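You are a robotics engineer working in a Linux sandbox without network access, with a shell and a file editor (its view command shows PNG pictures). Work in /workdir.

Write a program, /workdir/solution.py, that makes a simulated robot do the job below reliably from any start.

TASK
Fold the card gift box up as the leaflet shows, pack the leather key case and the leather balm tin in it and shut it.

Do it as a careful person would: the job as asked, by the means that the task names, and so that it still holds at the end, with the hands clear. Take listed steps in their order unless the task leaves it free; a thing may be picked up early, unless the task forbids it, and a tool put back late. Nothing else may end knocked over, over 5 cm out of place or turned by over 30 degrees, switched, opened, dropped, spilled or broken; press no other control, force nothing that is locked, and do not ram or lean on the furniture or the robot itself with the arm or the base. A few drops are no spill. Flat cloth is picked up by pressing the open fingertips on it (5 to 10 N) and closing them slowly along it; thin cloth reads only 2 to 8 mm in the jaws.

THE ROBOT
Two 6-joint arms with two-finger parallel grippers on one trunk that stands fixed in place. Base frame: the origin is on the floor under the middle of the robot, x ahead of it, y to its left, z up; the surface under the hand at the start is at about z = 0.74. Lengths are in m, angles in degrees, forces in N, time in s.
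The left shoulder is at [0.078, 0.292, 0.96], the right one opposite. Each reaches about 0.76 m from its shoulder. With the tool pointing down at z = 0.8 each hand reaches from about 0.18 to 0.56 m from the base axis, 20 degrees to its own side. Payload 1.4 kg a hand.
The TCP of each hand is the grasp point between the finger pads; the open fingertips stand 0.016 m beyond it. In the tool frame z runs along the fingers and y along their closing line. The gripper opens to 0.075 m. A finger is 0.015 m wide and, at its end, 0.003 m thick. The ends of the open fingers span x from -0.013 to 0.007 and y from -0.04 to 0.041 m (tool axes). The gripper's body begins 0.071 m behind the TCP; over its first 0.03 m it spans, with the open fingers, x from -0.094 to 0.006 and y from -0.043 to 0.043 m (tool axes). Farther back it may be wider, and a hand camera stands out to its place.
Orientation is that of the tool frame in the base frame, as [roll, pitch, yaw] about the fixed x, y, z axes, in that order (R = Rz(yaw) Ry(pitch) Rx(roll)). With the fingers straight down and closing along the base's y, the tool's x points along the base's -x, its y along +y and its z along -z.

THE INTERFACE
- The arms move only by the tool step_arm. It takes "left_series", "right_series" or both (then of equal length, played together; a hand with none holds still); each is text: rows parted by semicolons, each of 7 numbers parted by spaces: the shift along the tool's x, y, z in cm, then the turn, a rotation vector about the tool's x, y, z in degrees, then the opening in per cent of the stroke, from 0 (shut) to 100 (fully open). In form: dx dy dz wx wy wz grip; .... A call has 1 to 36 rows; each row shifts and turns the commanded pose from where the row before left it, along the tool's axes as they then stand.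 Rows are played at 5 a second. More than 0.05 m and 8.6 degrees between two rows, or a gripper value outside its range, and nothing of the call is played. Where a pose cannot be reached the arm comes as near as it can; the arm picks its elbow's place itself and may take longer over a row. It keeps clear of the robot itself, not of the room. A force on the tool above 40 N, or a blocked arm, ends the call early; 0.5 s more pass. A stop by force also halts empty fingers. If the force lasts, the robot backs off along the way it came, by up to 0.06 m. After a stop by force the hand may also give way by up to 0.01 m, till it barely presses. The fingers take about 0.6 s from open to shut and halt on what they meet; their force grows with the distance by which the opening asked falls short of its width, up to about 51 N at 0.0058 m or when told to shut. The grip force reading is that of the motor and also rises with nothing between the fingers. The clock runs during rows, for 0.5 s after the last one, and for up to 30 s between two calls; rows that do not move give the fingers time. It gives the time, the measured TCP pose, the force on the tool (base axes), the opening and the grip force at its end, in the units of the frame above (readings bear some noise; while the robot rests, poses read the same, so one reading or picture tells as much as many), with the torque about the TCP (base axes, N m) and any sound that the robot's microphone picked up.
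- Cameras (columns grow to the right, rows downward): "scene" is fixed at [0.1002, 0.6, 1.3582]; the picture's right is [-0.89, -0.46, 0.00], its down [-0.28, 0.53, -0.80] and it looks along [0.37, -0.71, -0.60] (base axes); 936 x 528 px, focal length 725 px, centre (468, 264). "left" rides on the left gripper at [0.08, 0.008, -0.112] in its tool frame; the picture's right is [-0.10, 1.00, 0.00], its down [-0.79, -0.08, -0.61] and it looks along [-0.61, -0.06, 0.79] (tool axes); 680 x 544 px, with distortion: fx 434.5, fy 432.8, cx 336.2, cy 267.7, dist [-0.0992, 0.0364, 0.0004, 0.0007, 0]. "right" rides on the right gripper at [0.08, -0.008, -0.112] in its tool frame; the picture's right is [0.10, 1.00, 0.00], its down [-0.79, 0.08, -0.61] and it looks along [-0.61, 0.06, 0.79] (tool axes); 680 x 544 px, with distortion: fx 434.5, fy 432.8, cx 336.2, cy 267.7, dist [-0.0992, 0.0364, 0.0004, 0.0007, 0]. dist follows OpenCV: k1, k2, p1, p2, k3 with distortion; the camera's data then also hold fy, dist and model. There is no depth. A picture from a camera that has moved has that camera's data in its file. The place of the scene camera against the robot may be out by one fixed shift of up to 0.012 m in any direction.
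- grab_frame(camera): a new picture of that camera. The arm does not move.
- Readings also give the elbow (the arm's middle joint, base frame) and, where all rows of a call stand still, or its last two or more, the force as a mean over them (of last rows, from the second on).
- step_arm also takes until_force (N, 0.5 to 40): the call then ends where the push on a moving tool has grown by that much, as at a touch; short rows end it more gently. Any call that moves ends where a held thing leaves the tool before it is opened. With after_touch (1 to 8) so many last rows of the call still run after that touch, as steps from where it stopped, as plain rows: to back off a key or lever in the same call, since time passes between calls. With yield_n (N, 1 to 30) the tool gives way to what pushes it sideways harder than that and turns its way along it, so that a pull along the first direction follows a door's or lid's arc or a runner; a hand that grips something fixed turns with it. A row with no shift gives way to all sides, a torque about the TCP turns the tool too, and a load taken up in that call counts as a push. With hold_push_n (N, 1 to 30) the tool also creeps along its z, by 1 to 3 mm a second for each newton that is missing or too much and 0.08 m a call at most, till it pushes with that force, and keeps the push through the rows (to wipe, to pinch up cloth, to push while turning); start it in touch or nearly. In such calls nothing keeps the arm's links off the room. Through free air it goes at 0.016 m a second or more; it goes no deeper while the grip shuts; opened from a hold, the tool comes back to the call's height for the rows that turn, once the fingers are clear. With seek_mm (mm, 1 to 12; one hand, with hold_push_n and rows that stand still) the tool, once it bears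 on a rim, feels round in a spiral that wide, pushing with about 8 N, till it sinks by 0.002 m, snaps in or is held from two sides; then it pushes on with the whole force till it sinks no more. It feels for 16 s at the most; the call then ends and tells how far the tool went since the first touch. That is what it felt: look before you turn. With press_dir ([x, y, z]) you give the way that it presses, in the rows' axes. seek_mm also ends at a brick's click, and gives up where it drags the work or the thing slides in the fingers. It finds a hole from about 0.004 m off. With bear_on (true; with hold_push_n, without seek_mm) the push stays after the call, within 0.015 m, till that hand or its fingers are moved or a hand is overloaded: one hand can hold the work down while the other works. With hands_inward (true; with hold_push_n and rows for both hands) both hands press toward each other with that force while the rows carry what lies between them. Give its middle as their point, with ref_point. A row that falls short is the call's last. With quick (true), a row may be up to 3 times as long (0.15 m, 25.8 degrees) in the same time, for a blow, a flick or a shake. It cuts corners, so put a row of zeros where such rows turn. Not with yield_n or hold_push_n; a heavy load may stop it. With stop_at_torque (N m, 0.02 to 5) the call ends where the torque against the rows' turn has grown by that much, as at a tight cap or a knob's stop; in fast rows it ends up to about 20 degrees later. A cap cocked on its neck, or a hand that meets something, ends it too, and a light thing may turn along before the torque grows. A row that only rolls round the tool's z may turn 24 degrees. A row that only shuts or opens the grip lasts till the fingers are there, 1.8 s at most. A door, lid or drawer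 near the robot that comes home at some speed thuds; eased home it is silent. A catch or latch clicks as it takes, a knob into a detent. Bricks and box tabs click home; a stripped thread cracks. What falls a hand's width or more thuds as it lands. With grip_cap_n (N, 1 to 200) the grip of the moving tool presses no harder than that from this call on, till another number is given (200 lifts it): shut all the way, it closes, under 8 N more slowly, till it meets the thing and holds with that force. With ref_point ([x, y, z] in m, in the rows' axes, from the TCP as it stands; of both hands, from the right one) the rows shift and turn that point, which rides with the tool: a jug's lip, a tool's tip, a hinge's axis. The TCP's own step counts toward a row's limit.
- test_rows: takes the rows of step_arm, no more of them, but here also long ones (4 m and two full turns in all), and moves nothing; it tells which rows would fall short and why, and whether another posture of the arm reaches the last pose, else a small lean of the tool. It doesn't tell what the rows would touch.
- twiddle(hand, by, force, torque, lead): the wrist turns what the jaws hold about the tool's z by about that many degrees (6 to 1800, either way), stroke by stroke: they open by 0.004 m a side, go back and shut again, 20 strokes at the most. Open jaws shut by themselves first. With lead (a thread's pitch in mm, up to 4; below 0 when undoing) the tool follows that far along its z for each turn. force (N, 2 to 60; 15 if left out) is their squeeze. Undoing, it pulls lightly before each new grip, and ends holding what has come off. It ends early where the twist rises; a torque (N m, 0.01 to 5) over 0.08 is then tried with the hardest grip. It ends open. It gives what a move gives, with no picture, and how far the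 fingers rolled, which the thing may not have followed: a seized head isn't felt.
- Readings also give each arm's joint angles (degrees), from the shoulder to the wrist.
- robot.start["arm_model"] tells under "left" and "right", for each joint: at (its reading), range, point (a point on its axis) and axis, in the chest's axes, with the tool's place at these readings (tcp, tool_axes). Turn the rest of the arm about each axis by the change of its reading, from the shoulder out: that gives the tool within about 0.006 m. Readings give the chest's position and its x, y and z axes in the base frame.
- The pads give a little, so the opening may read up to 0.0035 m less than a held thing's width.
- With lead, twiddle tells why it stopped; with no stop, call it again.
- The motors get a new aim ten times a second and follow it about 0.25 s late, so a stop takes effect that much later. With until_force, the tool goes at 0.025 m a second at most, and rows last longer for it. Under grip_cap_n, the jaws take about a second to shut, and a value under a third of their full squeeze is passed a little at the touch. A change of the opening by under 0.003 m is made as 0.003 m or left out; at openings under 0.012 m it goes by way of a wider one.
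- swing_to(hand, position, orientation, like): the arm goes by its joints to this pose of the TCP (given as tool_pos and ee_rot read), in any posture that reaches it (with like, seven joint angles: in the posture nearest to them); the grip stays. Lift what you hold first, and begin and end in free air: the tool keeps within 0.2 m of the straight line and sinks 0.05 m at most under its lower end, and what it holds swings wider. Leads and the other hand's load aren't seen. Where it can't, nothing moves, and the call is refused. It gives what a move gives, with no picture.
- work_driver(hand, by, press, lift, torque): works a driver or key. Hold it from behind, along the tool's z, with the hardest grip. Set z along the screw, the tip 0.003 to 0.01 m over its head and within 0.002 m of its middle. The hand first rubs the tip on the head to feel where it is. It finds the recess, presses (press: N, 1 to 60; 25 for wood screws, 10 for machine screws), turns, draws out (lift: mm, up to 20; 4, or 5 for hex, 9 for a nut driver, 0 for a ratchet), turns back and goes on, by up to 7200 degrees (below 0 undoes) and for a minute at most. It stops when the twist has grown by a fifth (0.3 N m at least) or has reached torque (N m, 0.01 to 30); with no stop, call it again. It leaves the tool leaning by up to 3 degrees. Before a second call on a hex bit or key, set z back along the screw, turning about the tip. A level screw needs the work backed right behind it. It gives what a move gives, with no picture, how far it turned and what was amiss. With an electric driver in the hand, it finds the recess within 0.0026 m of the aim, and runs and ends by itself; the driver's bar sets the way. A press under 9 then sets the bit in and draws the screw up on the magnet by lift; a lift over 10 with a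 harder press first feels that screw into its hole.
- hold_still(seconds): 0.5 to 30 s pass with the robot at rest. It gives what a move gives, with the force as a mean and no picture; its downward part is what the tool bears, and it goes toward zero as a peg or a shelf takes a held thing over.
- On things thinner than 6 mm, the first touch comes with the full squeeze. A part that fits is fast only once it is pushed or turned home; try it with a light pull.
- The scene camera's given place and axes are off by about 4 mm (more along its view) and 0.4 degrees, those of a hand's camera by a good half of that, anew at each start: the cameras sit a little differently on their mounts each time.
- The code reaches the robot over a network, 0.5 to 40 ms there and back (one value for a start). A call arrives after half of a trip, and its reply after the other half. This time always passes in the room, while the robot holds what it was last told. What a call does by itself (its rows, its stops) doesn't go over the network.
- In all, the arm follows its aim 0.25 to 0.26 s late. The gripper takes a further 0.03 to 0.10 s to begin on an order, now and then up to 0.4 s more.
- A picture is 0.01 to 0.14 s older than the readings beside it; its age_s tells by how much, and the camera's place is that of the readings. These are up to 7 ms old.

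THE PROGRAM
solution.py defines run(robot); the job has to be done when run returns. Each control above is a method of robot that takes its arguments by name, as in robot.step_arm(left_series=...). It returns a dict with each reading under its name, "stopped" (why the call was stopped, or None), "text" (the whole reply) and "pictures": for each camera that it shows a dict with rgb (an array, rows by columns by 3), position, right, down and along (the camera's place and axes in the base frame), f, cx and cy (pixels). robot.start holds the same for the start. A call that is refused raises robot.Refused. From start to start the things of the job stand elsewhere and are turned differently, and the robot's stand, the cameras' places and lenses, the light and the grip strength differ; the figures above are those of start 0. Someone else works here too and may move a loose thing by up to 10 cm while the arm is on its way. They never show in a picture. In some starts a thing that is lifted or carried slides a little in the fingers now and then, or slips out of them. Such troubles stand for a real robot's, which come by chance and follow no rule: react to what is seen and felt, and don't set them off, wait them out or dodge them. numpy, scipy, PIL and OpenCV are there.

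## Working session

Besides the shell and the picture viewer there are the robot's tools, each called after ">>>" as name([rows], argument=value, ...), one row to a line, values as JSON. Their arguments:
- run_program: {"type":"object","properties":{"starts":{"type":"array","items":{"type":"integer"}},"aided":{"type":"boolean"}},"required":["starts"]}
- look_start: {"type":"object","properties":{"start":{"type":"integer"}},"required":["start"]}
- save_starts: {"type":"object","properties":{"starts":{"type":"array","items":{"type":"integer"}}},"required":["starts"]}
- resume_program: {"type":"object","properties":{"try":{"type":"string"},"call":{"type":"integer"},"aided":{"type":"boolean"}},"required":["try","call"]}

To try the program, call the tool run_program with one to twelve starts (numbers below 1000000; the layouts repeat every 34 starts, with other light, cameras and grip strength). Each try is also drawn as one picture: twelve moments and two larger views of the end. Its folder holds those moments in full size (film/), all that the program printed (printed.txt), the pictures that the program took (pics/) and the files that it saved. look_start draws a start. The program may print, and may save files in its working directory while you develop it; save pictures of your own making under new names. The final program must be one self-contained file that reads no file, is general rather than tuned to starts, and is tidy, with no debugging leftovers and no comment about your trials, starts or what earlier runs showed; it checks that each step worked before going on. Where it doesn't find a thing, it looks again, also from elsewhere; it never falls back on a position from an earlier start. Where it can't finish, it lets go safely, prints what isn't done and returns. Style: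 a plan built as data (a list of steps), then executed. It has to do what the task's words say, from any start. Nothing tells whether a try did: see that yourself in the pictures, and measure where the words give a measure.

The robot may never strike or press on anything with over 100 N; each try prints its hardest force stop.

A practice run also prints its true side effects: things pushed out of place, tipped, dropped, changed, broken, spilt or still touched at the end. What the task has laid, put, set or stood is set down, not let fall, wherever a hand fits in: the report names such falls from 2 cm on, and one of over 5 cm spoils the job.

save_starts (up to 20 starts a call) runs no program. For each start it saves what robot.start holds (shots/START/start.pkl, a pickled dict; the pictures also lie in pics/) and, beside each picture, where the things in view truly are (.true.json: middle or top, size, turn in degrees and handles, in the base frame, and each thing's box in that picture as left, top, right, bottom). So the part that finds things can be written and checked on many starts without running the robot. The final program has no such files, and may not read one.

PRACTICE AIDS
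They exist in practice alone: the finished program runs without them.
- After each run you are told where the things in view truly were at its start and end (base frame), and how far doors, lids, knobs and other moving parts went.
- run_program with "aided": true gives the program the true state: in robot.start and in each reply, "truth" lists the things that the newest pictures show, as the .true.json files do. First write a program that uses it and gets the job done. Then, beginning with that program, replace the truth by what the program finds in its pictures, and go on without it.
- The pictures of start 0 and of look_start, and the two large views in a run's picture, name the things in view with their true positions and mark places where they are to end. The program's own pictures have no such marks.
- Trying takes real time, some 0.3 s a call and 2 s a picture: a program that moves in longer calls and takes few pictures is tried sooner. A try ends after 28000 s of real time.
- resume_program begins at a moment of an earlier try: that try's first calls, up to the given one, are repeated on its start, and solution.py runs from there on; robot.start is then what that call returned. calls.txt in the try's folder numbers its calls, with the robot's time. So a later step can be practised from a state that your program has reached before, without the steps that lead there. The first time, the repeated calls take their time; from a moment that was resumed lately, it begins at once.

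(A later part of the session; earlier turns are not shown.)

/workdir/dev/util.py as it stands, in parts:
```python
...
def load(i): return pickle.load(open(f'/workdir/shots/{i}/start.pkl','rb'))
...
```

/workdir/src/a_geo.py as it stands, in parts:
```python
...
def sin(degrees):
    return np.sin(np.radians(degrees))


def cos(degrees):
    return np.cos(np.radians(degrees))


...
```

```bash
cd /workdir && cat runs/029_start9/log.txt; ls runs/029_start9 runs/029_start9/film runs/029_start9/pics; cat shots/9/pics/*scene*.true.json 2>/dev/null | head -c 6000
```

```text
   chose r [180 -12   0] room 14 apart 31
  143 carried r tip[-88.6  -0.8  23.8] aim[-93.5  -2.1  29.9] F[-7.5 -2.7 -1. ] g2.0 | 400.6 -32.6 180.3 s+=84 fe+=89 be+=89 s-=84 fe-=86 be-=87 
   chose l [180   0  50] room 18
  146 lifted l tip[ -46.8 -186.9    8.6] aim[ -46.2 -187.     8.5] F[-2.2 -0.4 -1. ] g0.0 r tip[-85.3  -0.2  78.5] aim[-85.3   1.   79.9] F[-1.  -0.1 -1. ] g2.0 | 408.8 -29.0 180.0 s+=84 fe+=89 be+=89 s-=70 fe-=86 be-=87 tilt15
  148 under l tip[ -44.7 -163.    -1.7] aim[ -46.2 -162.     0.5] F[-1.8 -0.3 -0.4] g0.0 r tip[-85.4  -0.2  78.6] aim[-85.3   1.   79.9] F[-0.9  0.4 -2. ] g2.0 | 408.8 -29.0 180.0 s+=84 fe+=89 be+=89 s-=70 fe-=86 be-=87 tilt15
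  149 down l tip[ -50.2 -166.    -2. ] aim[ -51.7 -164.7    0.5] F[-0.7 -1.2 -0.4] g0.0 r tip[-86.6   0.8  19.5] aim[-91.7  -1.9  29.9] F[ 1.6  1.6 12.7] g2.0 | 402.4 -31.4 179.7 fr=7 to=4 in=4 s+=84 fe+=88 be+=89 s-=84 fe-=86 be-=87 
  150 raise l tip[ -50.5 -160.5   34.7] aim[ -51.5 -162.    34.1] F[-2.7 -1.4 -2.6] g16.4 r tip[-86.5   0.6  19.5] aim[-91.5  -2.1  29.9] F[ 1.2  0.6 13. ] g2.0 | 402.6 -31.6 179.7 fr=23 to=10 in=8 s+=84 fe+=88 be+=89 s-=85 fe-=86 be-=87 tilt1
  151 raise l tip[ -51.4 -142.7   58.9] aim[ -51.6 -143.3   59.1] F[-1.  -2.4 -2. ] g43.7 r tip[-86.5   0.6  19.5] aim[-91.5  -2.1  29.9] F[ 1.4  1.9 11.9] g2.0 | 402.6 -31.6 179.7 fr=49 to=8 in=7 s+=84 fe+=88 be+=89 s-=85 fe-=86 be-=87 tilt1
  152 raise l tip[ -50.7 -106.7   76.3] aim[ -52.  -107.5   76.7] F[ 7.2 -4.  -1.4] g43.7 r tip[-86.7   0.6  19.5] aim[-91.7  -2.1  29.9] F[ 1.6  1.5 13.2] g2.0 | 402.4 -31.6 179.7 fr=74 to=7 in=6 s+=84 fe+=88 be+=89 s-=84 fe-=87 be-=87 
  154 released l tip[ -50.4 -165.    34.6] aim[ -51.7 -163.9   36. ] F[1.  0.3 2. ] g43.7 r tip[-86.7   0.6  19.4] aim[-91.7  -2.1  29.9] F[ 0.9  0.7 13. ] g2.0 | 402.4 -31.6 179.7 fr=39 to=1 in=1 s+=84 fe+=88 be+=89 s-=84 fe-=86 be-=87 
  156 look r 0.51 401.2 -32.2 180.0  | true 402.4 -31.6 179.7 fr=39
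SAVED front raised 156 t=366
  158 holding r tip[ 8.9 47.1 -3.1] aim[-0.  44.   4.8] F[ 1.4  0.4 26. ] g0.0 | 402.4 -31.6 179.7 fr=39 to=1 in=1 s+=84 fe+=88 be+=89 s-=87 fe-=86 be-=82 
   chose l [180  10   0] room 67 apart 30
  160 pushed l tip[  1.8 -83.3  81.2] aim[  0.  -84.9  79.9] F[ 2.9 -1.9  2.2] g45.2 r tip[ 9.  47.3 -3.4] aim[-0.  44.   4.8] F[-0.2  1.5 26. ] g0.0 | 402.4 -31.6 179.7 fr=90 to=5 in=4 s+=84 fe+=90 be+=89 s-=86 fe-=90 be-=82 
  161 roll30 l tip[  2.3 -67.2  74.6] aim[ -0.  -69.   75.5] F[ 1.5 -4.5  2.1] g45.2 | 402.4 -31.6 179.7 fr=91 to=18 in=13 s+=84 fe+=91 be+=89 s-=86 fe-=91 be-=82 
  162 roll60 l tip[  2. -53.  61.] aim[ -0.2 -55.9  62. ] F[ 1.  -2.1  4.9] g45.2 | 402.4 -31.8 179.9 fr=91 to=44 in=13 s+=84 fe+=94 be+=89 s-=86 fe-=92 be-=82 
  163 roll90 l tip[  2.2 -52.8  45.9] aim[ -0.2 -50.2  49.3] F[ 1.4 -2.3  5.8] g40.2 | 402.4 -31.8 179.9 fr=91 to=74 in=12 s+=87 fe+=97 be+=89 s-=87 fe-=96 be-=82 
  164 roll120 l tip[  2.3 -53.3  35.2] aim[ -0.2 -50.7  36.4] F[ 1.8 -1.9  4.7] g37.1 | 402.4 -31.8 179.9 fr=91 to=95 in=18 s+=90 fe+=94 be+=89 s-=90 fe-=93 be-=82 
   STOP 165 stopped in row 6 (left hand): the held thing left the tool; the commanded pose is now the measured one
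   TEXT 165 stopped in row 6 (left hand): the held thing left the tool; the commanded pose is now the measured one
  165 roll150 l tip[  1.2 -56.9  32.2] aim[  1.9 -56.3  32.1] F[-0.2 -0.6  0.7] g25.7 | 402.2 -31.8 180.0 fr=90 to=98 in=40 s+=91 fe+=92 be+=89 s-=90 fe-=92 be-=82 
   STOP 166 stopped in row 4 (left hand): the held thing left the tool; the commanded pose is now the measured one
   TEXT 166 stopped in row 4 (left hand): the held thing left the tool; the commanded pose is now the measured one
  166 roll165 l tip[  1.2 -60.6  29.1] aim[  1.3 -60.6  28.9] F[0.6 0.3 1.2] g18.7 | 402.4 -31.8 179.9 fr=90 to=98 in=58 s+=91 fe+=91 be+=89 s-=90 fe-=91 be-=82 
  167 roll180 l tip[  1.7 -62.4  27.6] aim[  0.2 -64.   19.9] F[-1.1  2.2  7.1] g16.4 | 402.6 -32.4 179.7 fr=89 to=96 in=64 s+=90 fe+=90 be+=89 s-=90 fe-=90 be-=82 
  168 squeezed l tip[  1.7 -62.5  27.6] aim[  0.2 -64.   19.9] F[-0.9  1.4  7.4] g16.4 r tip[ 1.5 41.   5.6] aim[ 1.  41.4  5.8] F[0.1 0.3 0.1] g0.0 | 402.6 -32.4 179.7 fr=89 to=96 in=64 s+=90 fe+=90 be+=89 s-=90 fe-=90 be-=82 
SAVED squeezed 168 t=394
  169 free l tip[  0.6 -57.1  98.5] aim[ -0.  -57.3  99.9] F[ 0.8 -1.6 -1.5] g40.6 r tip[ 3.1 99.9 66.3] aim[  0.9 102.   65. ] F[ 0.5 -1.7 -3.9] g0.0 | 402.4 -25.6 179.7 fr=52 to=56 in=34 s+=86 fe+=89 be+=88 s-=87 fe-=86 be-=82 
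  170 look l 0.20 398.0 -38.7 180.1 fr=39 to=1 in=1 | true 402.4 -25.6 179.7 fr=52 to=56 in=34
SAVED front 170 t=397
runs/029_start9:
calls.txt
film
film.png
log.txt
pics
printed.txt
solution.py
state_156.pkl
state_168.pkl
state_170.pkl
views

runs/029_start9/film:
00_331s.png
01_331s.png
02_349s.png
03_349s.png
04_349s.png
05_373s.png
06_373s.png
07_394s.png
08_394s.png
09_394s.png
10_397s.png
11_397s.png

runs/029_start9/pics:
176_right.json
176_right.png
185_left.json
185_left.png
194_right.json
194_right.png
210_left.json
210_left.png
{"time_s": 0.0, "things": [{"name": "card gift box", "centre": [0.448, -0.058, 0.741], "size": [0.173, 0.133, 0.003], "yaw": 148.0, "tilt": 0, "foot_top_z": [0.74, 0.743], "box": [443, 283, 523, 319]}, {"name": "leather key case", "centre": [0.567, 0.209, 0.75], "size": [0.1, 0.048, 0.02], "yaw": -21.0, "tilt": 0, "foot_top_z": [0.74, 0.76], "box": [469, 230, 490, 244]}, {"name": "card gift box inside", "top": [0.447, -0.059, 0.743], "size": [0.146, 0.096], "yaw": 148.0}, {"name": "leather balm tin", "centre": [0.443, 0.249, 0.75], "size": [0.052, 0.052, 0.021], "yaw": -82.0, "tilt": 0, "foot_top_z": [0.74, 0.761], "box": [429, 230, 449, 246]}, {"name": "card gift box lid flap", "centre": [0.311, -0.28, 0.741], "handles": [[0.303, -0.292, 0.741]], "moves": "turns", "axis": [-0.85, 0.53, 0.0], "pivot": [0.322, -0.263, 0.741], "now": 0.0, "shut_open": [90.0, 0.0], "box": [430, 364, 502, 387]}, {"name": "card gift box left lid wing", "centre": [0.438, -0.266, 0.741], "handles": [[0.446, -0.285, 0.741]], "moves": "turns", "axis": [-0.53, -0.85, 0.0], "pivot": [0.424, -0.254, 0.741], "now": 0.0, "shut_open": [90.0, 0.0], "box": [506, 338, 530, 372]}, {"name": "card gift box lid", "centre": [0.354, -0.21, 0.741], "moves": "turns", "axis": [-0.85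, 0.53, 0.0], "pivot": [0.386, -0.158, 0.741], "now": -0.0, "shut_open": [90.0, 0.0], "box": [427, 329, 513, 374]}, {"name": "card gift box right lid wing", "centre": [0.267, -0.16, 0.741], "handles": [[0.247, -0.162, 0.741]], "moves": "turns", "axis": [0.53, 0.85, 0.0], "pivot": [0.284, -0.167, 0.741], "now": 0.0, "shut_open": [90.0, 0.0], "box": [411, 330, 439, 362]}, {"name": "card gift box back wall", "centre": [0.4, -0.136, 0.741], "moves": "turns", "axis": [-0.85, 0.53, 0.0], "pivot": [0.413, -0.115, 0.741], "now": -0.0, "shut_open": [90.0, 0.0], "box": [438, 315, 517, 338]}, {"name": "card gift box left back ear", "centre": [0.495, -0.195, 0.741], "handles": [[0.475, -0.208, 0.741]], "moves": "turns", "axis": [-0.85, 0.53, 0.0], "pivot": [0.511, -0.171, 0.741], "now": 0.0, "shut_open": [90.0, 0.0], "box": [516, 323, 539, 341]}, {"name": "card gift box right back ear", "centre": [0.305, -0.077, 0.741], "handles": [[0.297, -0.098, 0.741]], "moves": "turns", "axis": [-0.85, 0.53, 0.0], "pivot": [0.319, -0.052, 0.741], "now": 0.0, "shut_open": [90.0, 0.0], "box": [418, 312, 442, 330]}]}
```

```bash
cd /workdir && cat runs/029_start9/printed.txt | tail -30; cat runs/029_start9/calls.txt | tail -20; python3 - <<'E'
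import pickle
d=pickle.load(open('runs/029_start9/state_170.pkl','rb')) if False else None
E
python3 - <<'E'
import sys;sys.path.insert(0,'/workdir/dev')
import json,glob
for f in glob.glob('/workdir/shots/9/pics/*.true.json'):
    for t in json.load(open(f))['things']:
        print(f[-20:],{k:v for k,v in t.items() if k!='box'})
E
```

```text
151 356.8 s step_arm
152 358.5 s step_arm
153 362.0 s hold_still
154 363.6 s step_arm
155 365.7 s step_arm
156 365.8 s grab_frame
157 373.2 s step_arm
158 374.8 s step_arm
159 376.1 s step_arm
160 378.5 s step_arm
161 380.0 s step_arm
162 381.8 s step_arm
163 384.0 s step_arm
164 386.3 s step_arm
165 388.4 s step_arm
166 390.4 s step_arm
167 392.2 s step_arm
168 393.8 s step_arm
169 396.7 s step_arm
170 396.8 s grab_frame
/000_scene.true.json {'name': 'card gift box', 'centre': [0.448, -0.058, 0.741], 'size': [0.173, 0.133, 0.003], 'yaw': 148.0, 'tilt': 0, 'foot_top_z': [0.74, 0.743]}
/000_scene.true.json {'name': 'leather key case', 'centre': [0.567, 0.209, 0.75], 'size': [0.1, 0.048, 0.02], 'yaw': -21.0, 'tilt': 0, 'foot_top_z': [0.74, 0.76]}
/000_scene.true.json {'name': 'card gift box inside', 'top': [0.447, -0.059, 0.743], 'size': [0.146, 0.096], 'yaw': 148.0}
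/000_scene.true.json {'name': 'leather balm tin', 'centre': [0.443, 0.249, 0.75], 'size': [0.052, 0.052, 0.021], 'yaw': -82.0, 'tilt': 0, 'foot_top_z': [0.74, 0.761]}
/000_scene.true.json {'name': 'card gift box lid flap', 'centre': [0.311, -0.28, 0.741], 'handles': [[0.303, -0.292, 0.741]], 'moves': 'turns', 'axis': [-0.85, 0.53, 0.0], 'pivot': [0.322, -0.263, 0.741], 'now': 0.0, 'shut_open': [90.0, 0.0]}
/000_scene.true.json {'name': 'card gift box left lid wing', 'centre': [0.438, -0.266, 0.741], 'handles': [[0.446, -0.285, 0.741]], 'moves': 'turns', 'axis': [-0.53, -0.85, 0.0], 'pivot': [0.424, -0.254, 0.741], 'now': 0.0, 'shut_open': [90.0, 0.0]}
/000_scene.true.json {'name': 'card gift box lid', 'centre': [0.354, -0.21, 0.741], 'moves': 'turns', 'axis': [-0.85, 0.53, 0.0], 'pivot': [0.386, -0.158, 0.741], 'now': -0.0, 'shut_open': [90.0, 0.0]}
/000_scene.true.json {'name': 'card gift box right lid wing', 'centre': [0.267, -0.16, 0.741], 'handles': [[0.247, -0.162, 0.741]], 'moves': 'turns', 'axis': [0.53, 0.85, 0.0], 'pivot': [0.284, -0.167, 0.741], 'now': 0.0, 'shut_open': [90.0, 0.0]}
/000_scene.true.json {'name': 'card gift box back wall', 'centre': [0.4, -0.136, 0.741], 'moves': 'turns', 'axis': [-0.85, 0.53, 0.0], 'pivot': [0.413, -0.115, 0.741], 'now': -0.0, 'shut_open': [90.0, 0.0]}
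/000_scene.true.json {'name': 'card gift box left back ear', 'centre': [0.495, -0.195, 0.741], 'handles': [[0.475, -0.208, 0.741]], 'moves': 'turns', 'axis': [-0.85, 0.53, 0.0], 'pivot': [0.511, -0.171, 0.741], 'now': 0.0, 'shut_open': [90.0, 0.0]}
/000_scene.true.json {'name': 'card gift box right back ear', 'centre': [0.305, -0.077, 0.741], 'handles': [[0.297, -0.098, 0.741]], 'moves': 'turns', 'axis': [-0.85, 0.53, 0.0], 'pivot': [0.319, -0.052, 0.741], 'now': 0.0, 'shut_open': [90.0, 0.0]}
/000_right.true.json {'name': 'card gift box', 'centre': [0.448, -0.058, 0.741], 'size': [0.173, 0.133, 0.003], 'yaw': 148.0, 'tilt': 0, 'foot_top_z': [0.74, 0.743]}
/000_right.true.json {'name': 'leather key case', 'centre': [0.567, 0.209, 0.75], 'size': [0.1, 0.048, 0.02], 'yaw': -21.0, 'tilt': 0, 'foot_top_z': [0.74, 0.76]}
/000_right.true.json {'name': 'card gift box inside', 'top': [0.447, -0.059, 0.743], 'size': [0.146, 0.096], 'yaw': 148.0}
/000_right.true.json {'name': 'leather balm tin', 'centre': [0.443, 0.249, 0.75], 'size': [0.052, 0.052, 0.021], 'yaw': -82.0, 'tilt': 0, 'foot_top_z': [0.74, 0.761]}
/000_right.true.json {'name': 'card gift box lid flap', 'centre': [0.311, -0.28, 0.741], 'handles': [[0.303, -0.292, 0.741]], 'moves': 'turns', 'axis': [-0.85, 0.53, 0.0], 'pivot': [0.322, -0.263, 0.741], 'now': 0.0, 'shut_open': [90.0, 0.0]}
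/000_right.true.json {'name': 'card gift box left lid wing', 'centre': [0.438, -0.266, 0.741], 'handles': [[0.446, -0.285, 0.741]], 'moves': 'turns', 'axis': [-0.53, -0.85, 0.0], 'pivot': [0.424, -0.254, 0.741], 'now': 0.0, 'shut_open': [90.0, 0.0]}
/000_right.true.json {'name': 'card gift box lid', 'centre': [0.354, -0.21, 0.741], 'moves': 'turns', 'axis': [-0.85, 0.53, 0.0], 'pivot': [0.386, -0.158, 0.741], 'now': -0.0, 'shut_open': [90.0, 0.0]}
/000_right.true.json {'name': 'card gift box right lid wing', 'centre': [0.267, -0.16, 0.741], 'handles': [[0.247, -0.162, 0.741]], 'moves': 'turns', 'axis': [0.53, 0.85, 0.0], 'pivot': [0.284, -0.167, 0.741], 'now': 0.0, 'shut_open': [90.0, 0.0]}
/000_right.true.json {'name': 'card gift box back wall', 'centre': [0.4, -0.136, 0.741], 'moves': 'turns', 'axis': [-0.85, 0.53, 0.0], 'pivot': [0.413, -0.115, 0.741], 'now': -0.0, 'shut_open': [90.0, 0.0]}
/000_right.true.json {'name': 'card gift box left back ear', 'centre': [0.495, -0.195, 0.741], 'handles': [[0.475, -0.208, 0.741]], 'moves': 'turns', 'axis': [-0.85, 0.53, 0.0], 'pivot': [0.511, -0.171, 0.741], 'now': 0.0, 'shut_open': [90.0, 0.0]}
/000_right.true.json {'name': 'card gift box right back ear', 'centre': [0.305, -0.077, 0.741], 'handles': [[0.297, -0.098, 0.741]], 'moves': 'turns', 'axis': [-0.85, 0.53, 0.0], 'pivot': [0.319, -0.052, 0.741], 'now': 0.0, 'shut_open': [90.0, 0.0]}
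s/000_left.true.json {'name': 'card gift box', 'centre': [0.448, -0.058, 0.741], 'size': [0.173, 0.133, 0.003], 'yaw': 148.0, 'tilt': 0, 'foot_top_z': [0.74, 0.743]}
s/000_left.true.json {'name': 'leather key case', 'centre': [0.567, 0.209, 0.75], 'size': [0.1, 0.048, 0.02], 'yaw': -21.0, 'tilt': 0, 'foot_top_z': [0.74, 0.76]}
s/000_left.true.json {'name': 'card gift box inside', 'top': [0.447, -0.059, 0.743], 'size': [0.146, 0.096], 'yaw': 148.0}
s/000_left.true.json {'name': 'leather balm tin', 'centre': [0.443, 0.249, 0.75], 'size': [0.052, 0.052, 0.021], 'yaw': -82.0, 'tilt': 0, 'foot_top_z': [0.74, 0.761]}
s/000_left.true.json {'name': 'card gift box lid flap', 'centre': [0.311, -0.28, 0.741], 'handles': [[0.303, -0.292, 0.741]], 'moves': 'turns', 'axis': [-0.85, 0.53, 0.0], 'pivot': [0.322, -0.263, 0.741], 'now': 0.0, 'shut_open': [90.0, 0.0]}
s/000_left.true.json {'name': 'card gift box left lid wing', 'centre': [0.438, -0.266, 0.741], 'handles': [[0.446, -0.285, 0.741]], 'moves': 'turns', 'axis': [-0.53, -0.85, 0.0], 'pivot': [0.424, -0.254, 0.741], 'now': 0.0, 'shut_open': [90.0, 0.0]}
s/000_left.true.json {'name': 'card gift box lid', 'centre': [0.354, -0.21, 0.741], 'moves': 'turns', 'axis': [-0.85, 0.53, 0.0], 'pivot': [0.386, -0.158, 0.741], 'now': -0.0, 'shut_open': [90.0, 0.0]}
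s/000_left.true.json {'name': 'card gift box right lid wing', 'centre': [0.267, -0.16, 0.741], 'handles': [[0.247, -0.162, 0.741]], 'moves': 'turns', 'axis': [0.53, 0.85, 0.0], 'pivot': [0.284, -0.167, 0.741], 'now': 0.0, 'shut_open': [90.0, 0.0]}
s/000_left.true.json {'name': 'card gift box back wall', 'centre': [0.4, -0.136, 0.741], 'moves': 'turns', 'axis': [-0.85, 0.53, 0.0], 'pivot': [0.413, -0.115, 0.741], 'now': -0.0, 'shut_open': [90.0, 0.0]}
s/000_left.true.json {'name': 'card gift box left back ear', 'centre': [0.495, -0.195, 0.741], 'handles': [[0.475, -0.208, 0.741]], 'moves': 'turns', 'axis': [-0.85, 0.53, 0.0], 'pivot': [0.511, -0.171, 0.741], 'now': 0.0, 'shut_open': [90.0, 0.0]}
s/000_left.true.json {'name': 'card gift box right back ear', 'centre': [0.305, -0.077, 0.741], 'handles': [[0.297, -0.098, 0.741]], 'moves': 'turns', 'axis': [-0.85, 0.53, 0.0], 'pivot': [0.319, -0.052, 0.741], 'now': 0.0, 'shut_open': [90.0, 0.0]}
```

View /workdir/runs/029_start9/film.png

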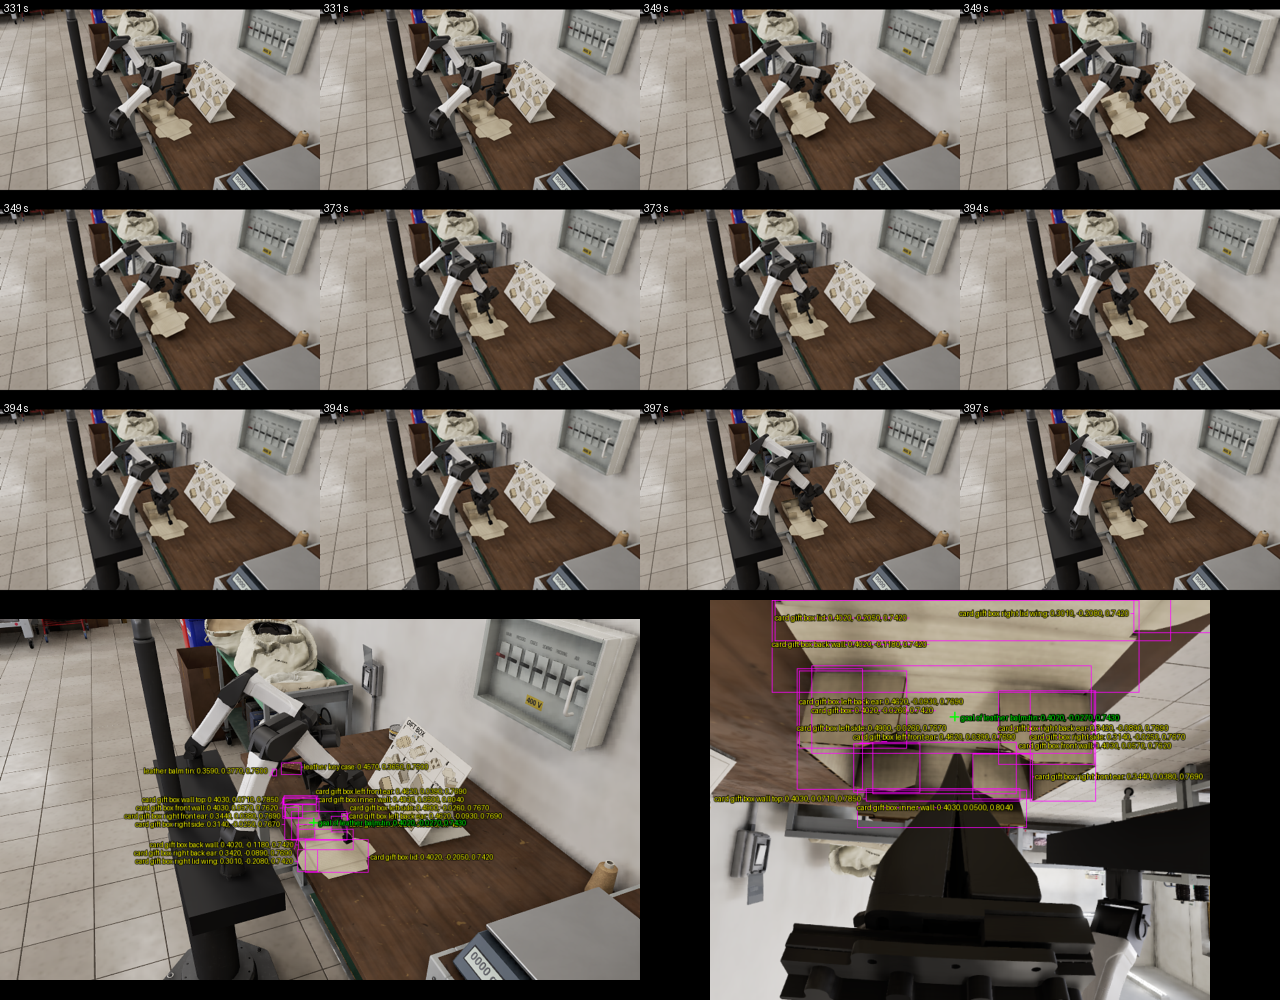

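```bash
cd /workdir && python3 - <<'E'
import json,glob,numpy as np,collections
np.set_printoptions(precision=2,suppress=True)
acc=collections.defaultdict(list)
for i in range(34):
    T={}
    for f in glob.glob(f'shots/{i}/pics/*.true.json'):
        for t in json.load(open(f))['things']: T[t['name'].replace('card gift box ','')]=t
    if 'card gift box' not in T: continue
    b=T['card gift box'];c=np.array(b['centre'])*1000
    # refine yaw
    y=np.radians(b['yaw'])
    if 'lid flap' in T and 'inner wall' in T:
        d=np.array(T['lid flap']['centre'])-np.array(T['inner wall']['centre']);y=np.arctan2(d[1],d[0])-np.pi/2
    R=np.array([[np.cos(y),-np.sin(y),0],[np.sin(y),np.cos(y),0],[0,0,1]])
    for n,t in T.items():
        for k in('centre','pivot'):
            if k in t: acc[n,k].append(R.T@(np.array(t[k])*1000-[c[0],c[1],740]))
        if 'handles' in t: acc[n,'handle'].append(R.T@(np.array(t['handles'][0])*1000-[c[0],c[1],740]))
for k in sorted(acc):
    if 'leather' in k[0]: continue
    a=np.array(acc[k]);print(k,len(a),a.mean(0),a.std(0))
print(T['inner wall'],T['wall top'],T['front wall'])
E
cat runs/028_start9/log.txt | sed 's/fe+=.*be-=[0-9]*/~/' | tail -25
```

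```text
('back wall', 'centre') 33 [-0.24 92.31  1.  ] [0.57 0.38 0.  ]
('back wall', 'pivot') 33 [-0.22 66.69  1.  ] [0.46 0.47 0.  ]
('card gift box', 'centre') 34 [0. 0. 1.] [0. 0. 0.]
('front wall', 'centre') 24 [  0.23 -92.14   1.  ] [0.56 0.34 0.  ]
('front wall', 'pivot') 24 [  0.2  -66.48   1.  ] [0.51 0.29 0.  ]
('inner wall', 'centre') 20 [   0.42 -149.57    1.  ] [0.7  0.41 0.  ]
('inner wall', 'handle') 20 [   0.58 -166.64    1.  ] [0.76 0.44 0.  ]
('inner wall', 'pivot') 20 [   0.37 -124.39    1.  ] [0.63 0.47 0.  ]
('left back ear', 'centre') 25 [-112.25   91.52    1.  ] [0.52 0.6  0.  ]
('left back ear', 'handle') 25 [-102.02  113.44    1.  ] [0.54 0.62 0.  ]
('left back ear', 'pivot') 25 [-112.91   63.01    1.  ] [0.5  0.71 0.  ]
('left front ear', 'centre') 15 [-111.7   -92.94    1.  ] [0.7  0.64 0.  ]
('left front ear', 'handle') 15 [-101.4  -115.46    1.  ] [0.61 0.56 0.  ]
('left front ear', 'pivot') 15 [-112.57  -63.54    1.  ] [0.43 0.52 0.  ]
('left lid wing', 'centre') 16 [-101.31  181.96    1.  ] [0.93 0.64 0.  ]
('left lid wing', 'handle') 16 [-117.39  194.17    1.  ] [1.16 0.73 0.  ]
('left lid wing', 'pivot') 16 [-82.36 179.21   1.  ] [1.09 0.66 0.  ]
('left side', 'centre') 24 [-112.18   -0.23    1.  ] [0.42 0.65 0.  ]
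('left side', 'pivot') 24 [-86.48  -0.12   1.  ] [0.43 0.53 0.  ]
('lid', 'centre') 34 [ -0.3  179.36   1.  ] [0.89 0.35 0.  ]
('lid', 'pivot') 34 [ -0.25 117.63   1.  ] [0.63 0.35 0.  ]
('lid flap', 'centre') 22 [ -0.4  261.63   1.  ] [1.19 0.47 0.  ]
('lid flap', 'handle') 22 [ -0.31 275.59   1.  ] [1.3  0.44 0.  ]
('lid flap', 'pivot') 22 [ -0.37 240.66   1.  ] [1.13 0.34 0.  ]
('right back ear', 'centre') 33 [111.82  92.07   1.  ] [0.52 0.64 0.  ]
('right back ear', 'handle') 33 [107.56 114.04   1.  ] [0.52 0.6  0.  ]
('right back ear', 'pivot') 33 [112.59  63.47   1.  ] [0.43 0.62 0.  ]
('right front ear', 'centre') 24 [112.3  -92.09   1.  ] [0.47 0.49 0.  ]
('right front ear', 'handle') 24 [ 108.15 -114.81    1.  ] [0.53 0.64 0.  ]
('right front ear', 'pivot') 24 [113.05 -62.91   1.  ] [0.39 0.57 0.  ]
('right lid wing', 'centre') 32 [100.48 182.44   1.  ] [0.83 0.61 0.  ]
('right lid wing', 'handle') 32 [116.63 194.74   1.  ] [0.92 0.61 0.  ]
('right lid wing', 'pivot') 32 [ 81.59 179.55   1.  ] [0.73 0.5  0.  ]
('right side', 'centre') 27 [112.31   0.27   1.  ] [0.36 0.71 0.  ]
('right side', 'pivot') 27 [86.43  0.1   1.  ] [0.39 0.55 0.  ]
('wall top', 'centre') 24 [   0.34 -121.07    1.  ] [0.56 0.53 0.  ]
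('wall top', 'pivot') 24 [   0.34 -117.56    1.  ] [0.65 0.43 0.  ]
{'name': 'card gift box inner wall', 'centre': [0.478, 0.037, 0.741], 'handles': [[0.476, 0.054, 0.741]], 'moves': 'turns', 'axis': [0.99, 0.11, 0.0], 'pivot': [0.481, 0.012, 0.741], 'now': -0.0, 'shut_open': [90.0, 0.0], 'box': [110, 149, 237, 302]} {'name': 'card gift box wall top', 'centre': [0.481, 0.009, 0.741], 'moves': 'turns', 'axis': [0.99, 0.11, 0.0], 'pivot': [0.482, 0.006, 0.741], 'now': -0.0, 'shut_open': [90.0, 0.0], 'box': [102, 158, 177, 288]} {'name': 'card gift box front wall', 'centre': [0.484, -0.02, 0.741], 'moves': 'turns', 'axis': [0.99, 0.11, 0.0], 'pivot': [0.487, -0.045, 0.741], 'now': -0.0, 'shut_open': [90.0, 0.0], 'box': [44, 154, 173, 320]}
  147 pinched l tip[   3.4 -144.1   -2.6] aim[  -0.3 -139.1    0.4] F[ 1.3 -1.2 21.5] g66.3 | 398.0 -45.6 190.3 s+=84 ~ 
  148 r3 l tip[   4.2 -142.6   -0.1] aim[  -0.3 -138.6    3.6] F[-0.1 -2.2 21.3] g65.5 | 398.0 -45.6 190.3 to=3 in=3 s+=84 ~ 
  149 r6 l tip[   3.7 -142.     1.9] aim[  -0.3 -138.4    5.4] F[ 0.4 -1.8 21.2] g65.5 | 398.0 -45.6 190.3 to=5 in=5 s+=84 ~ 
  150 r10 l tip[   3.2 -140.8    4.3] aim[  -0.3 -138.1    7.7] F[ 1.  -1.6 21.7] g65.1 | 398.0 -45.6 190.3 to=8 in=8 s+=84 ~ 
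  151 r14 l tip[   2.6 -139.2    6.5] aim[  -0.3 -137.6   10.1] F[ 0.2 -1.6 21.2] g64.7 | 398.0 -45.6 190.3 to=10 in=10 s+=84 ~ 
  152 r18 l tip[   2.1 -138.5    8.8] aim[  -0.3 -137.    12.4] F[-3.   1.9 21.6] g63.2 | 398.0 -45.6 190.3 to=13 in=13 s+=84 ~ 
  153 r22 l tip[   2.2 -140.9   10. ] aim[  -0.3 -136.2   14.6] F[-3.4  2.2 19.2] g54.6 | 398.0 -45.6 190.3 to=15 in=13 s+=84 ~ 
  154 r26 l tip[   1.7 -142.3   10.6] aim[  -0.3 -135.3   16.8] F[ 2.4 -3.4 19.9] g51.1 | 398.0 -45.6 190.3 to=14 in=18 s+=84 ~ 
  155 r30 l tip[   1.7 -140.3   12.1] aim[  -0.3 -134.2   18.9] F[ 0.4 -2.6 19.3] g50.7 | 398.0 -45.6 190.3 to=13 in=23 s+=84 ~ 
  156 open l tip[   1.1 -148.8   18.8] aim[  -0.3 -134.2   18.9] F[-0.3 -2.6 20. ] g73.7 | 398.0 -45.6 190.3 to=2 in=5 s+=84 ~ 
```

```bash
cd /workdir && for r in 024 025 026 027; do echo == $r; cat runs/${r}_start9/log.txt | sed 's/fe+=.*be-=[0-9]*/~/' | tail -14; done
```

```text
== 024
   TEXT 171 right hand out of reach, approached as far as the arm can: row 1 (row 1: the arm would meet the other arm; short by 0.006 m and 1.0 degrees)
  171 holding r tip[14.5 99.3 91.4] aim[14.5 98.3 91.3] F[-6.8  2.9 -0.5] g0.0 | 421.0 -140.0 187.9 fr=1 to=6 in=24 s+=82 ~ 
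Traceback (most recent call last):
  File "solution.py", line 1158, in run
    try: experiment(robot)
         ~~~~~~~~~~^^^^^^^
  File "solution.py", line 1182, in experiment
    for a in steps(a0,a1,6): w.add(raising(j.box,how,grip,a),push=inward*9*sin(a)-2*Z)
                                   ~~~~~~~^^^^^^^^^^^^^^^^^^
  File "solution.py", line 1066, in raising
    return by_faces(rolled_front(box, front, over).crease('inner'), how, over / 2, grip - 6)
                                                                                   ~~~~~^~~
TypeError: unsupported operand type(s) for -: 'NoneType' and 'int'

== 025
  181 released l tip[  10.4 -101.3  137.6] aim[  8.7 -99.7 138.1] F[-1.6  2.6 -1.4] g45.2 r tip[ 2.3 42.2  0.4] aim[-2.2 38.9  4.7] F[ 1.7 -1.  23. ] g0.0 | 397.8 -51.0 189.3 fr=50 to=1 in=32 s+=84 ~ 
  182 look l 0.60 396.0 -58.2 191.2 fr=-25 to=2 in=115 | true 397.8 -51.0 189.3 fr=50 to=1 in=32
SAVED front raised 182 t=412
  183 behind l tip[   1.4 -146.7   58.9] aim[   0.  -145.6   61.7] F[-0.2  0.1  3.1] g45.2 | 397.8 -51.0 189.3 fr=50 to=1 in=32 s+=84 ~ 
  184 pushed l tip[  2.1 -65.7  71. ] aim[  0.  -69.5  72. ] F[ 2.2 -3.   1.3] g45.2 r tip[ 2.4 42.1  0.4] aim[-2.2 38.9  4.7] F[ 1.3 -0.4 22.8] g0.0 | 397.8 -51.0 189.3 fr=88 to=4 in=41 s+=84 ~ 
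  185 roll55 l tip[  2.6 -55.6  61.4] aim[  0.  -59.1  63.5] F[ 0.2 -2.2  3.5] g45.6 r tip[ 2.4 42.1  0.4] aim[-2.2 38.9  4.7] F[ 0.9 -1.5 22.6] g0.0 | 397.8 -51.0 189.3 fr=90 to=7 in=54 s+=84 ~ 
  186 roll90 l tip[  3.6 -59.9  34.6] aim[  0.  -50.   49.3] F[ 2.1 -0.3  4.1] g42.9 r tip[ 2.4 42.1  0.4] aim[-2.2 38.9  4.7] F[ 1.3 -1.5 23.5] g0.0 | 397.8 -51.0 189.3 fr=88 to=12 in=108 s+=84 ~ 
  187 roll120 l tip[  4.4 -54.   27.6] aim[  0.  -50.5  36.4] F[ 1.9 -2.6  2.6] g37.1 r tip[ 2.4 42.1  0.4] aim[-2.2 38.9  4.7] F[ 1.9 -1.7 22.8] g0.0 | 397.8 -51.0 189.3 fr=90 to=10 in=121 s+=84 ~ 
  188 roll150 l tip[  4.  -55.7  24.5] aim[  0.  -55.6  26. ] F[ 1.3 -1.8  4.1] g27.3 r tip[ 2.4 42.1  0.4] aim[-2.2 38.9  4.7] F[ 1.5 -0.7 22.7] g0.0 | 397.8 -51.0 189.3 fr=90 to=24 in=121 s+=86 ~ 
  189 roll180 l tip[  3.9 -63.3  23.3] aim[  0.  -63.3  19.9] F[-1.3  3.9  5.4] g12.5 r tip[ 2.4 42.1  0.3] aim[-2.2 38.9  4.7] F[ 1.3 -0.4 23.2] g0.0 | 397.8 -51.0 189.3 fr=90 to=47 in=123 s+=87 ~ 
  190 squeezed l tip[  3.8 -64.8  22.9] aim[  0.  -63.3  19.9] F[0.8 2.1 5.5] g9.7 r tip[ 2.5 42.1  0.4] aim[-2.2 38.9  4.7] F[ 1.4 -1.  23.1] g0.0 | 397.8 -51.0 189.3 fr=90 to=53 in=123 s+=87 ~ 
  191 free l tip[  3.5 -73.3  99.8] aim[  0.2 -72.7  99.9] F[ 4.  -4.9 -1.5] g39.8 r tip[-5.1 77.6 69.1] aim[-4.3 80.8 66. ] F[ 6.8 -0.7 -0.1] g0.0 | 399.0 -60.4 188.9 fr=52 to=24 in=73 s+=86 ~ 
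  192 look l 0.28 391.5 -56.6 189.5 fr=50 to=1 in=32 | true 399.0 -60.4 188.9 fr=52 to=24 in=72
SAVED front 192 t=430
== 026
  193 roll150 l tip[  4.6 -59.7  25.2] aim[  0.  -57.2  30.4] F[ 1.8 -1.6  3.4] g23.8 | 397.8 -51.0 189.3 fr=88 to=41 in=112 s+=89 ~ 
  194 roll178 l tip[  4.8 -63.5  21.5] aim[  0.  -63.2  23.7] F[-1.9  3.   2.6] g12.1 | 397.8 -51.0 189.3 fr=90 to=48 in=124 s+=89 ~ 
  195 squeezed l tip[  4.6 -64.8  21.1] aim[  0.  -63.2  23.7] F[-0.9  4.4  2.8] g9.7 | 397.8 -51.0 189.3 fr=91 to=54 in=124 s+=89 ~ 
  196 down15 l tip[  5.5 -65.5  18.8] aim[  0.  -63.2  23.7] F[-1.   3.9 11.9] g9.4 | 397.8 -51.0 189.3 fr=90 to=55 in=123 s+=89 ~ 
  197 down30 l tip[  9.7 -69.1  14.1] aim[  0.  -63.2  23.7] F[-2.3  7.7 26.1] g9.4 | 397.8 -51.0 189.3 fr=90 to=57 in=122 s+=89 ~ 
  198 tilt0 l tip[  4.9 -66.3  18.5] aim[  0.  -63.   22.4] F[ 4.6 -5.2 11.3] g8.2 | 397.8 -51.0 189.3 fr=90 to=59 in=120 s+=89 ~ 
  199 tilt6 l tip[  6.4 -65.3  18.4] aim[  0.  -63.   22.4] F[ 5.  -8.  11.6] g9.4 | 397.8 -51.0 189.3 fr=90 to=60 in=120 s+=89 ~ 
  200 tilt12 l tip[  6.3 -64.6  22. ] aim[  0.2 -63.   22.4] F[  5.  -11.2  12.3] g11.3 | 398.0 -51.0 189.3 fr=90 to=61 in=119 ba=2 s+=89 ~ tilt2
  201 tilt18 l tip[  6.4 -64.5  25.2] aim[  0.1 -63.2  22.4] F[  4.5 -11.3  13.3] g13.3 | 398.0 -51.2 189.4 fr=90 to=62 in=118 ba=4 s+=89 ~ tilt3
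   TEXT 202 left hand out of reach, approached as far as the arm can: row 1 (row 1: the arm would meet the other arm; short by 0.005 m and 2.0 degrees)
  202 tilt24 l tip[  6.4 -64.5  25.1] aim[  7.2 -64.   25.1] F[ 1.9 -7.8 13.3] g13.3 | 398.0 -51.2 189.4 fr=90 to=62 in=118 ba=4 s+=89 ~ tilt3
  203 back l tip[  6.7 -64.5  16.1] aim[  0.1 -63.2  22.4] F[-0.3  0.6 18.1] g8.2 | 398.0 -51.2 189.4 fr=90 to=59 in=120 s+=89 ~ 
   STOP 204 stopped in row 1 (left hand): the force on the tool passed its limit at 40 N (the readings are from after the stop); the commanded pose is now the measured one
  204 eased l tip[  5.4 -58.4   4.2] aim[  5.1 -58.7   4.1] F[-1.5  1.5 14.4] g20.7 | 397.4 -47.2 189.2 fr=89 to=50 in=115 s+=89 ~ 
== 027
  193 on ridge l tip[  45.7 -109.9   59.6] aim[  43.1 -108.7   62.7] F[-0.3 -1.4  1.9] g0.0 r tip[-68.2 -46.1   1.9] aim[-74.9 -60.   59. ] F[-3.4 -0.9  9.8] g0.0 | 420.0 -70.0 209.8 fr=52 to=1 in=32 s+=84 ~ 
SAVED on ridge 193 t=430
  194 eased l tip[  46.2 -111.1   58.6] aim[  43.1 -108.7   62.7] F[-1.1 -0.1  1.2] g2.0 r tip[-68.2 -46.1   2. ] aim[-74.9 -60.   59. ] F[-1.5 -0.6  9.2] g0.0 | 420.0 -70.0 209.8 fr=52 to=1 in=32 s+=84 ~ 
  195 press15 l tip[  46.2 -111.2   58.5] aim[  43.1 -108.7   62.7] F[-0.6 -0.3  1.6] g2.0 r tip[-67.  -45.6   0. ] aim[-74.9 -60.   59. ] F[ 0.3 -2.1 15.8] g0.0 | 420.0 -70.0 209.8 fr=52 to=1 in=32 s+=84 ~ 
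  196 press22 l tip[  46.2 -111.3   58.3] aim[  43.1 -108.7   62.7] F[-0.5 -0.7  1.2] g2.0 r tip[-64.4 -45.4  -2.8] aim[-74.9 -60.   59. ] F[-4.7 -3.  22.1] g0.0 | 420.0 -70.0 209.8 fr=52 to=1 in=32 s+=84 ~ 
  197 press29 l tip[  46.3 -111.3   58.3] aim[  43.1 -108.7   62.7] F[-0.7 -0.5  1.2] g2.0 r tip[-62.1 -45.1  -7.6] aim[-74.9 -60.   59. ] F[-0.3 -3.4 27.6] g0.0 | 420.0 -70.0 209.8 fr=52 to=1 in=32 s+=84 ~ 
   STOP 198 stopped in row 4 (right hand): the arm was blocked (hand on something outside); the commanded pose is now the measured one
  198 press35 l tip[  46.  -111.3   58.5] aim[  46.8 -111.2   58.4] F[-0.1 -2.5  1.2] g2.0 r tip[-68.2 -47.6   3.1] aim[-68.5 -46.5   3.2] F[ 1.6 -0.4  4.7] g0.0 | 420.0 -70.2 209.9 fr=52 to=1 in=32 s+=84 ~ 
  199 held l tip[  45.9 -111.5   58.4] aim[  46.8 -111.2   58.4] F[-0.2 -0.3  0.2] g2.0 r tip[-68.7 -47.8   3.6] aim[-68.5 -46.5   3.2] F[ 3.2 -0.2  3.5] g0.0 | 420.0 -70.2 209.9 fr=52 to=1 in=32 s+=84 ~ 
  200 squeeze l tip[  45.6 -111.8   58.1] aim[  46.8 -111.2   58.4] F[-0.2  1.4  1.1] g0.0 r tip[-68.7 -47.8   3.6] aim[-68.5 -46.5   3.2] F[3.5 0.1 3.4] g0.0 | 420.0 -70.2 209.9 fr=51 to=1 in=32 s+=84 ~ 
   TEXT 201 left hand out of reach, approached as far as the arm can: row 1 (row 1: the arm would meet the robot's body; short by 0.029 m and 5.0 degrees)
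  201 both l tip[  46.3 -113.8   56.5] aim[  47.  -113.8   56.3] F[-0.4 -0.3  0.3] g0.0 r tip[-68.7 -47.8   3.6] aim[-68.8 -47.3   3.8] F[2.7 0.3 3.5] g0.0 | 420.0 -70.2 209.9 fr=51 to=1 in=32 s+=84 ~ 
  202 off l tip[  63.4 -110.1   56.4] aim[  64.1 -110.1   56.3] F[-0.5 -0.1  0.6] g0.0 r tip[-86.6 -49.   58.1] aim[-54.8 -49.1  33.8] F[ 6.9  0.8 -1.1] g0.0 | 429.8 -63.6 207.1 fr=51 to=1 in=32 s+=84 ~ 
  203 open l tip[  54.8 -128.1   54.6] aim[  55.  -126.    56.3] F[-0.1 -0.5  0.3] g44.9 r tip[-92.7 -57.3  58.4] aim[-60.9 -59.5  33.8] F[-0.5  0.1 -0.8] g0.0 | 433.0 -76.8 209.9 fr=52 to=1 in=32 s+=84 ~ 
```

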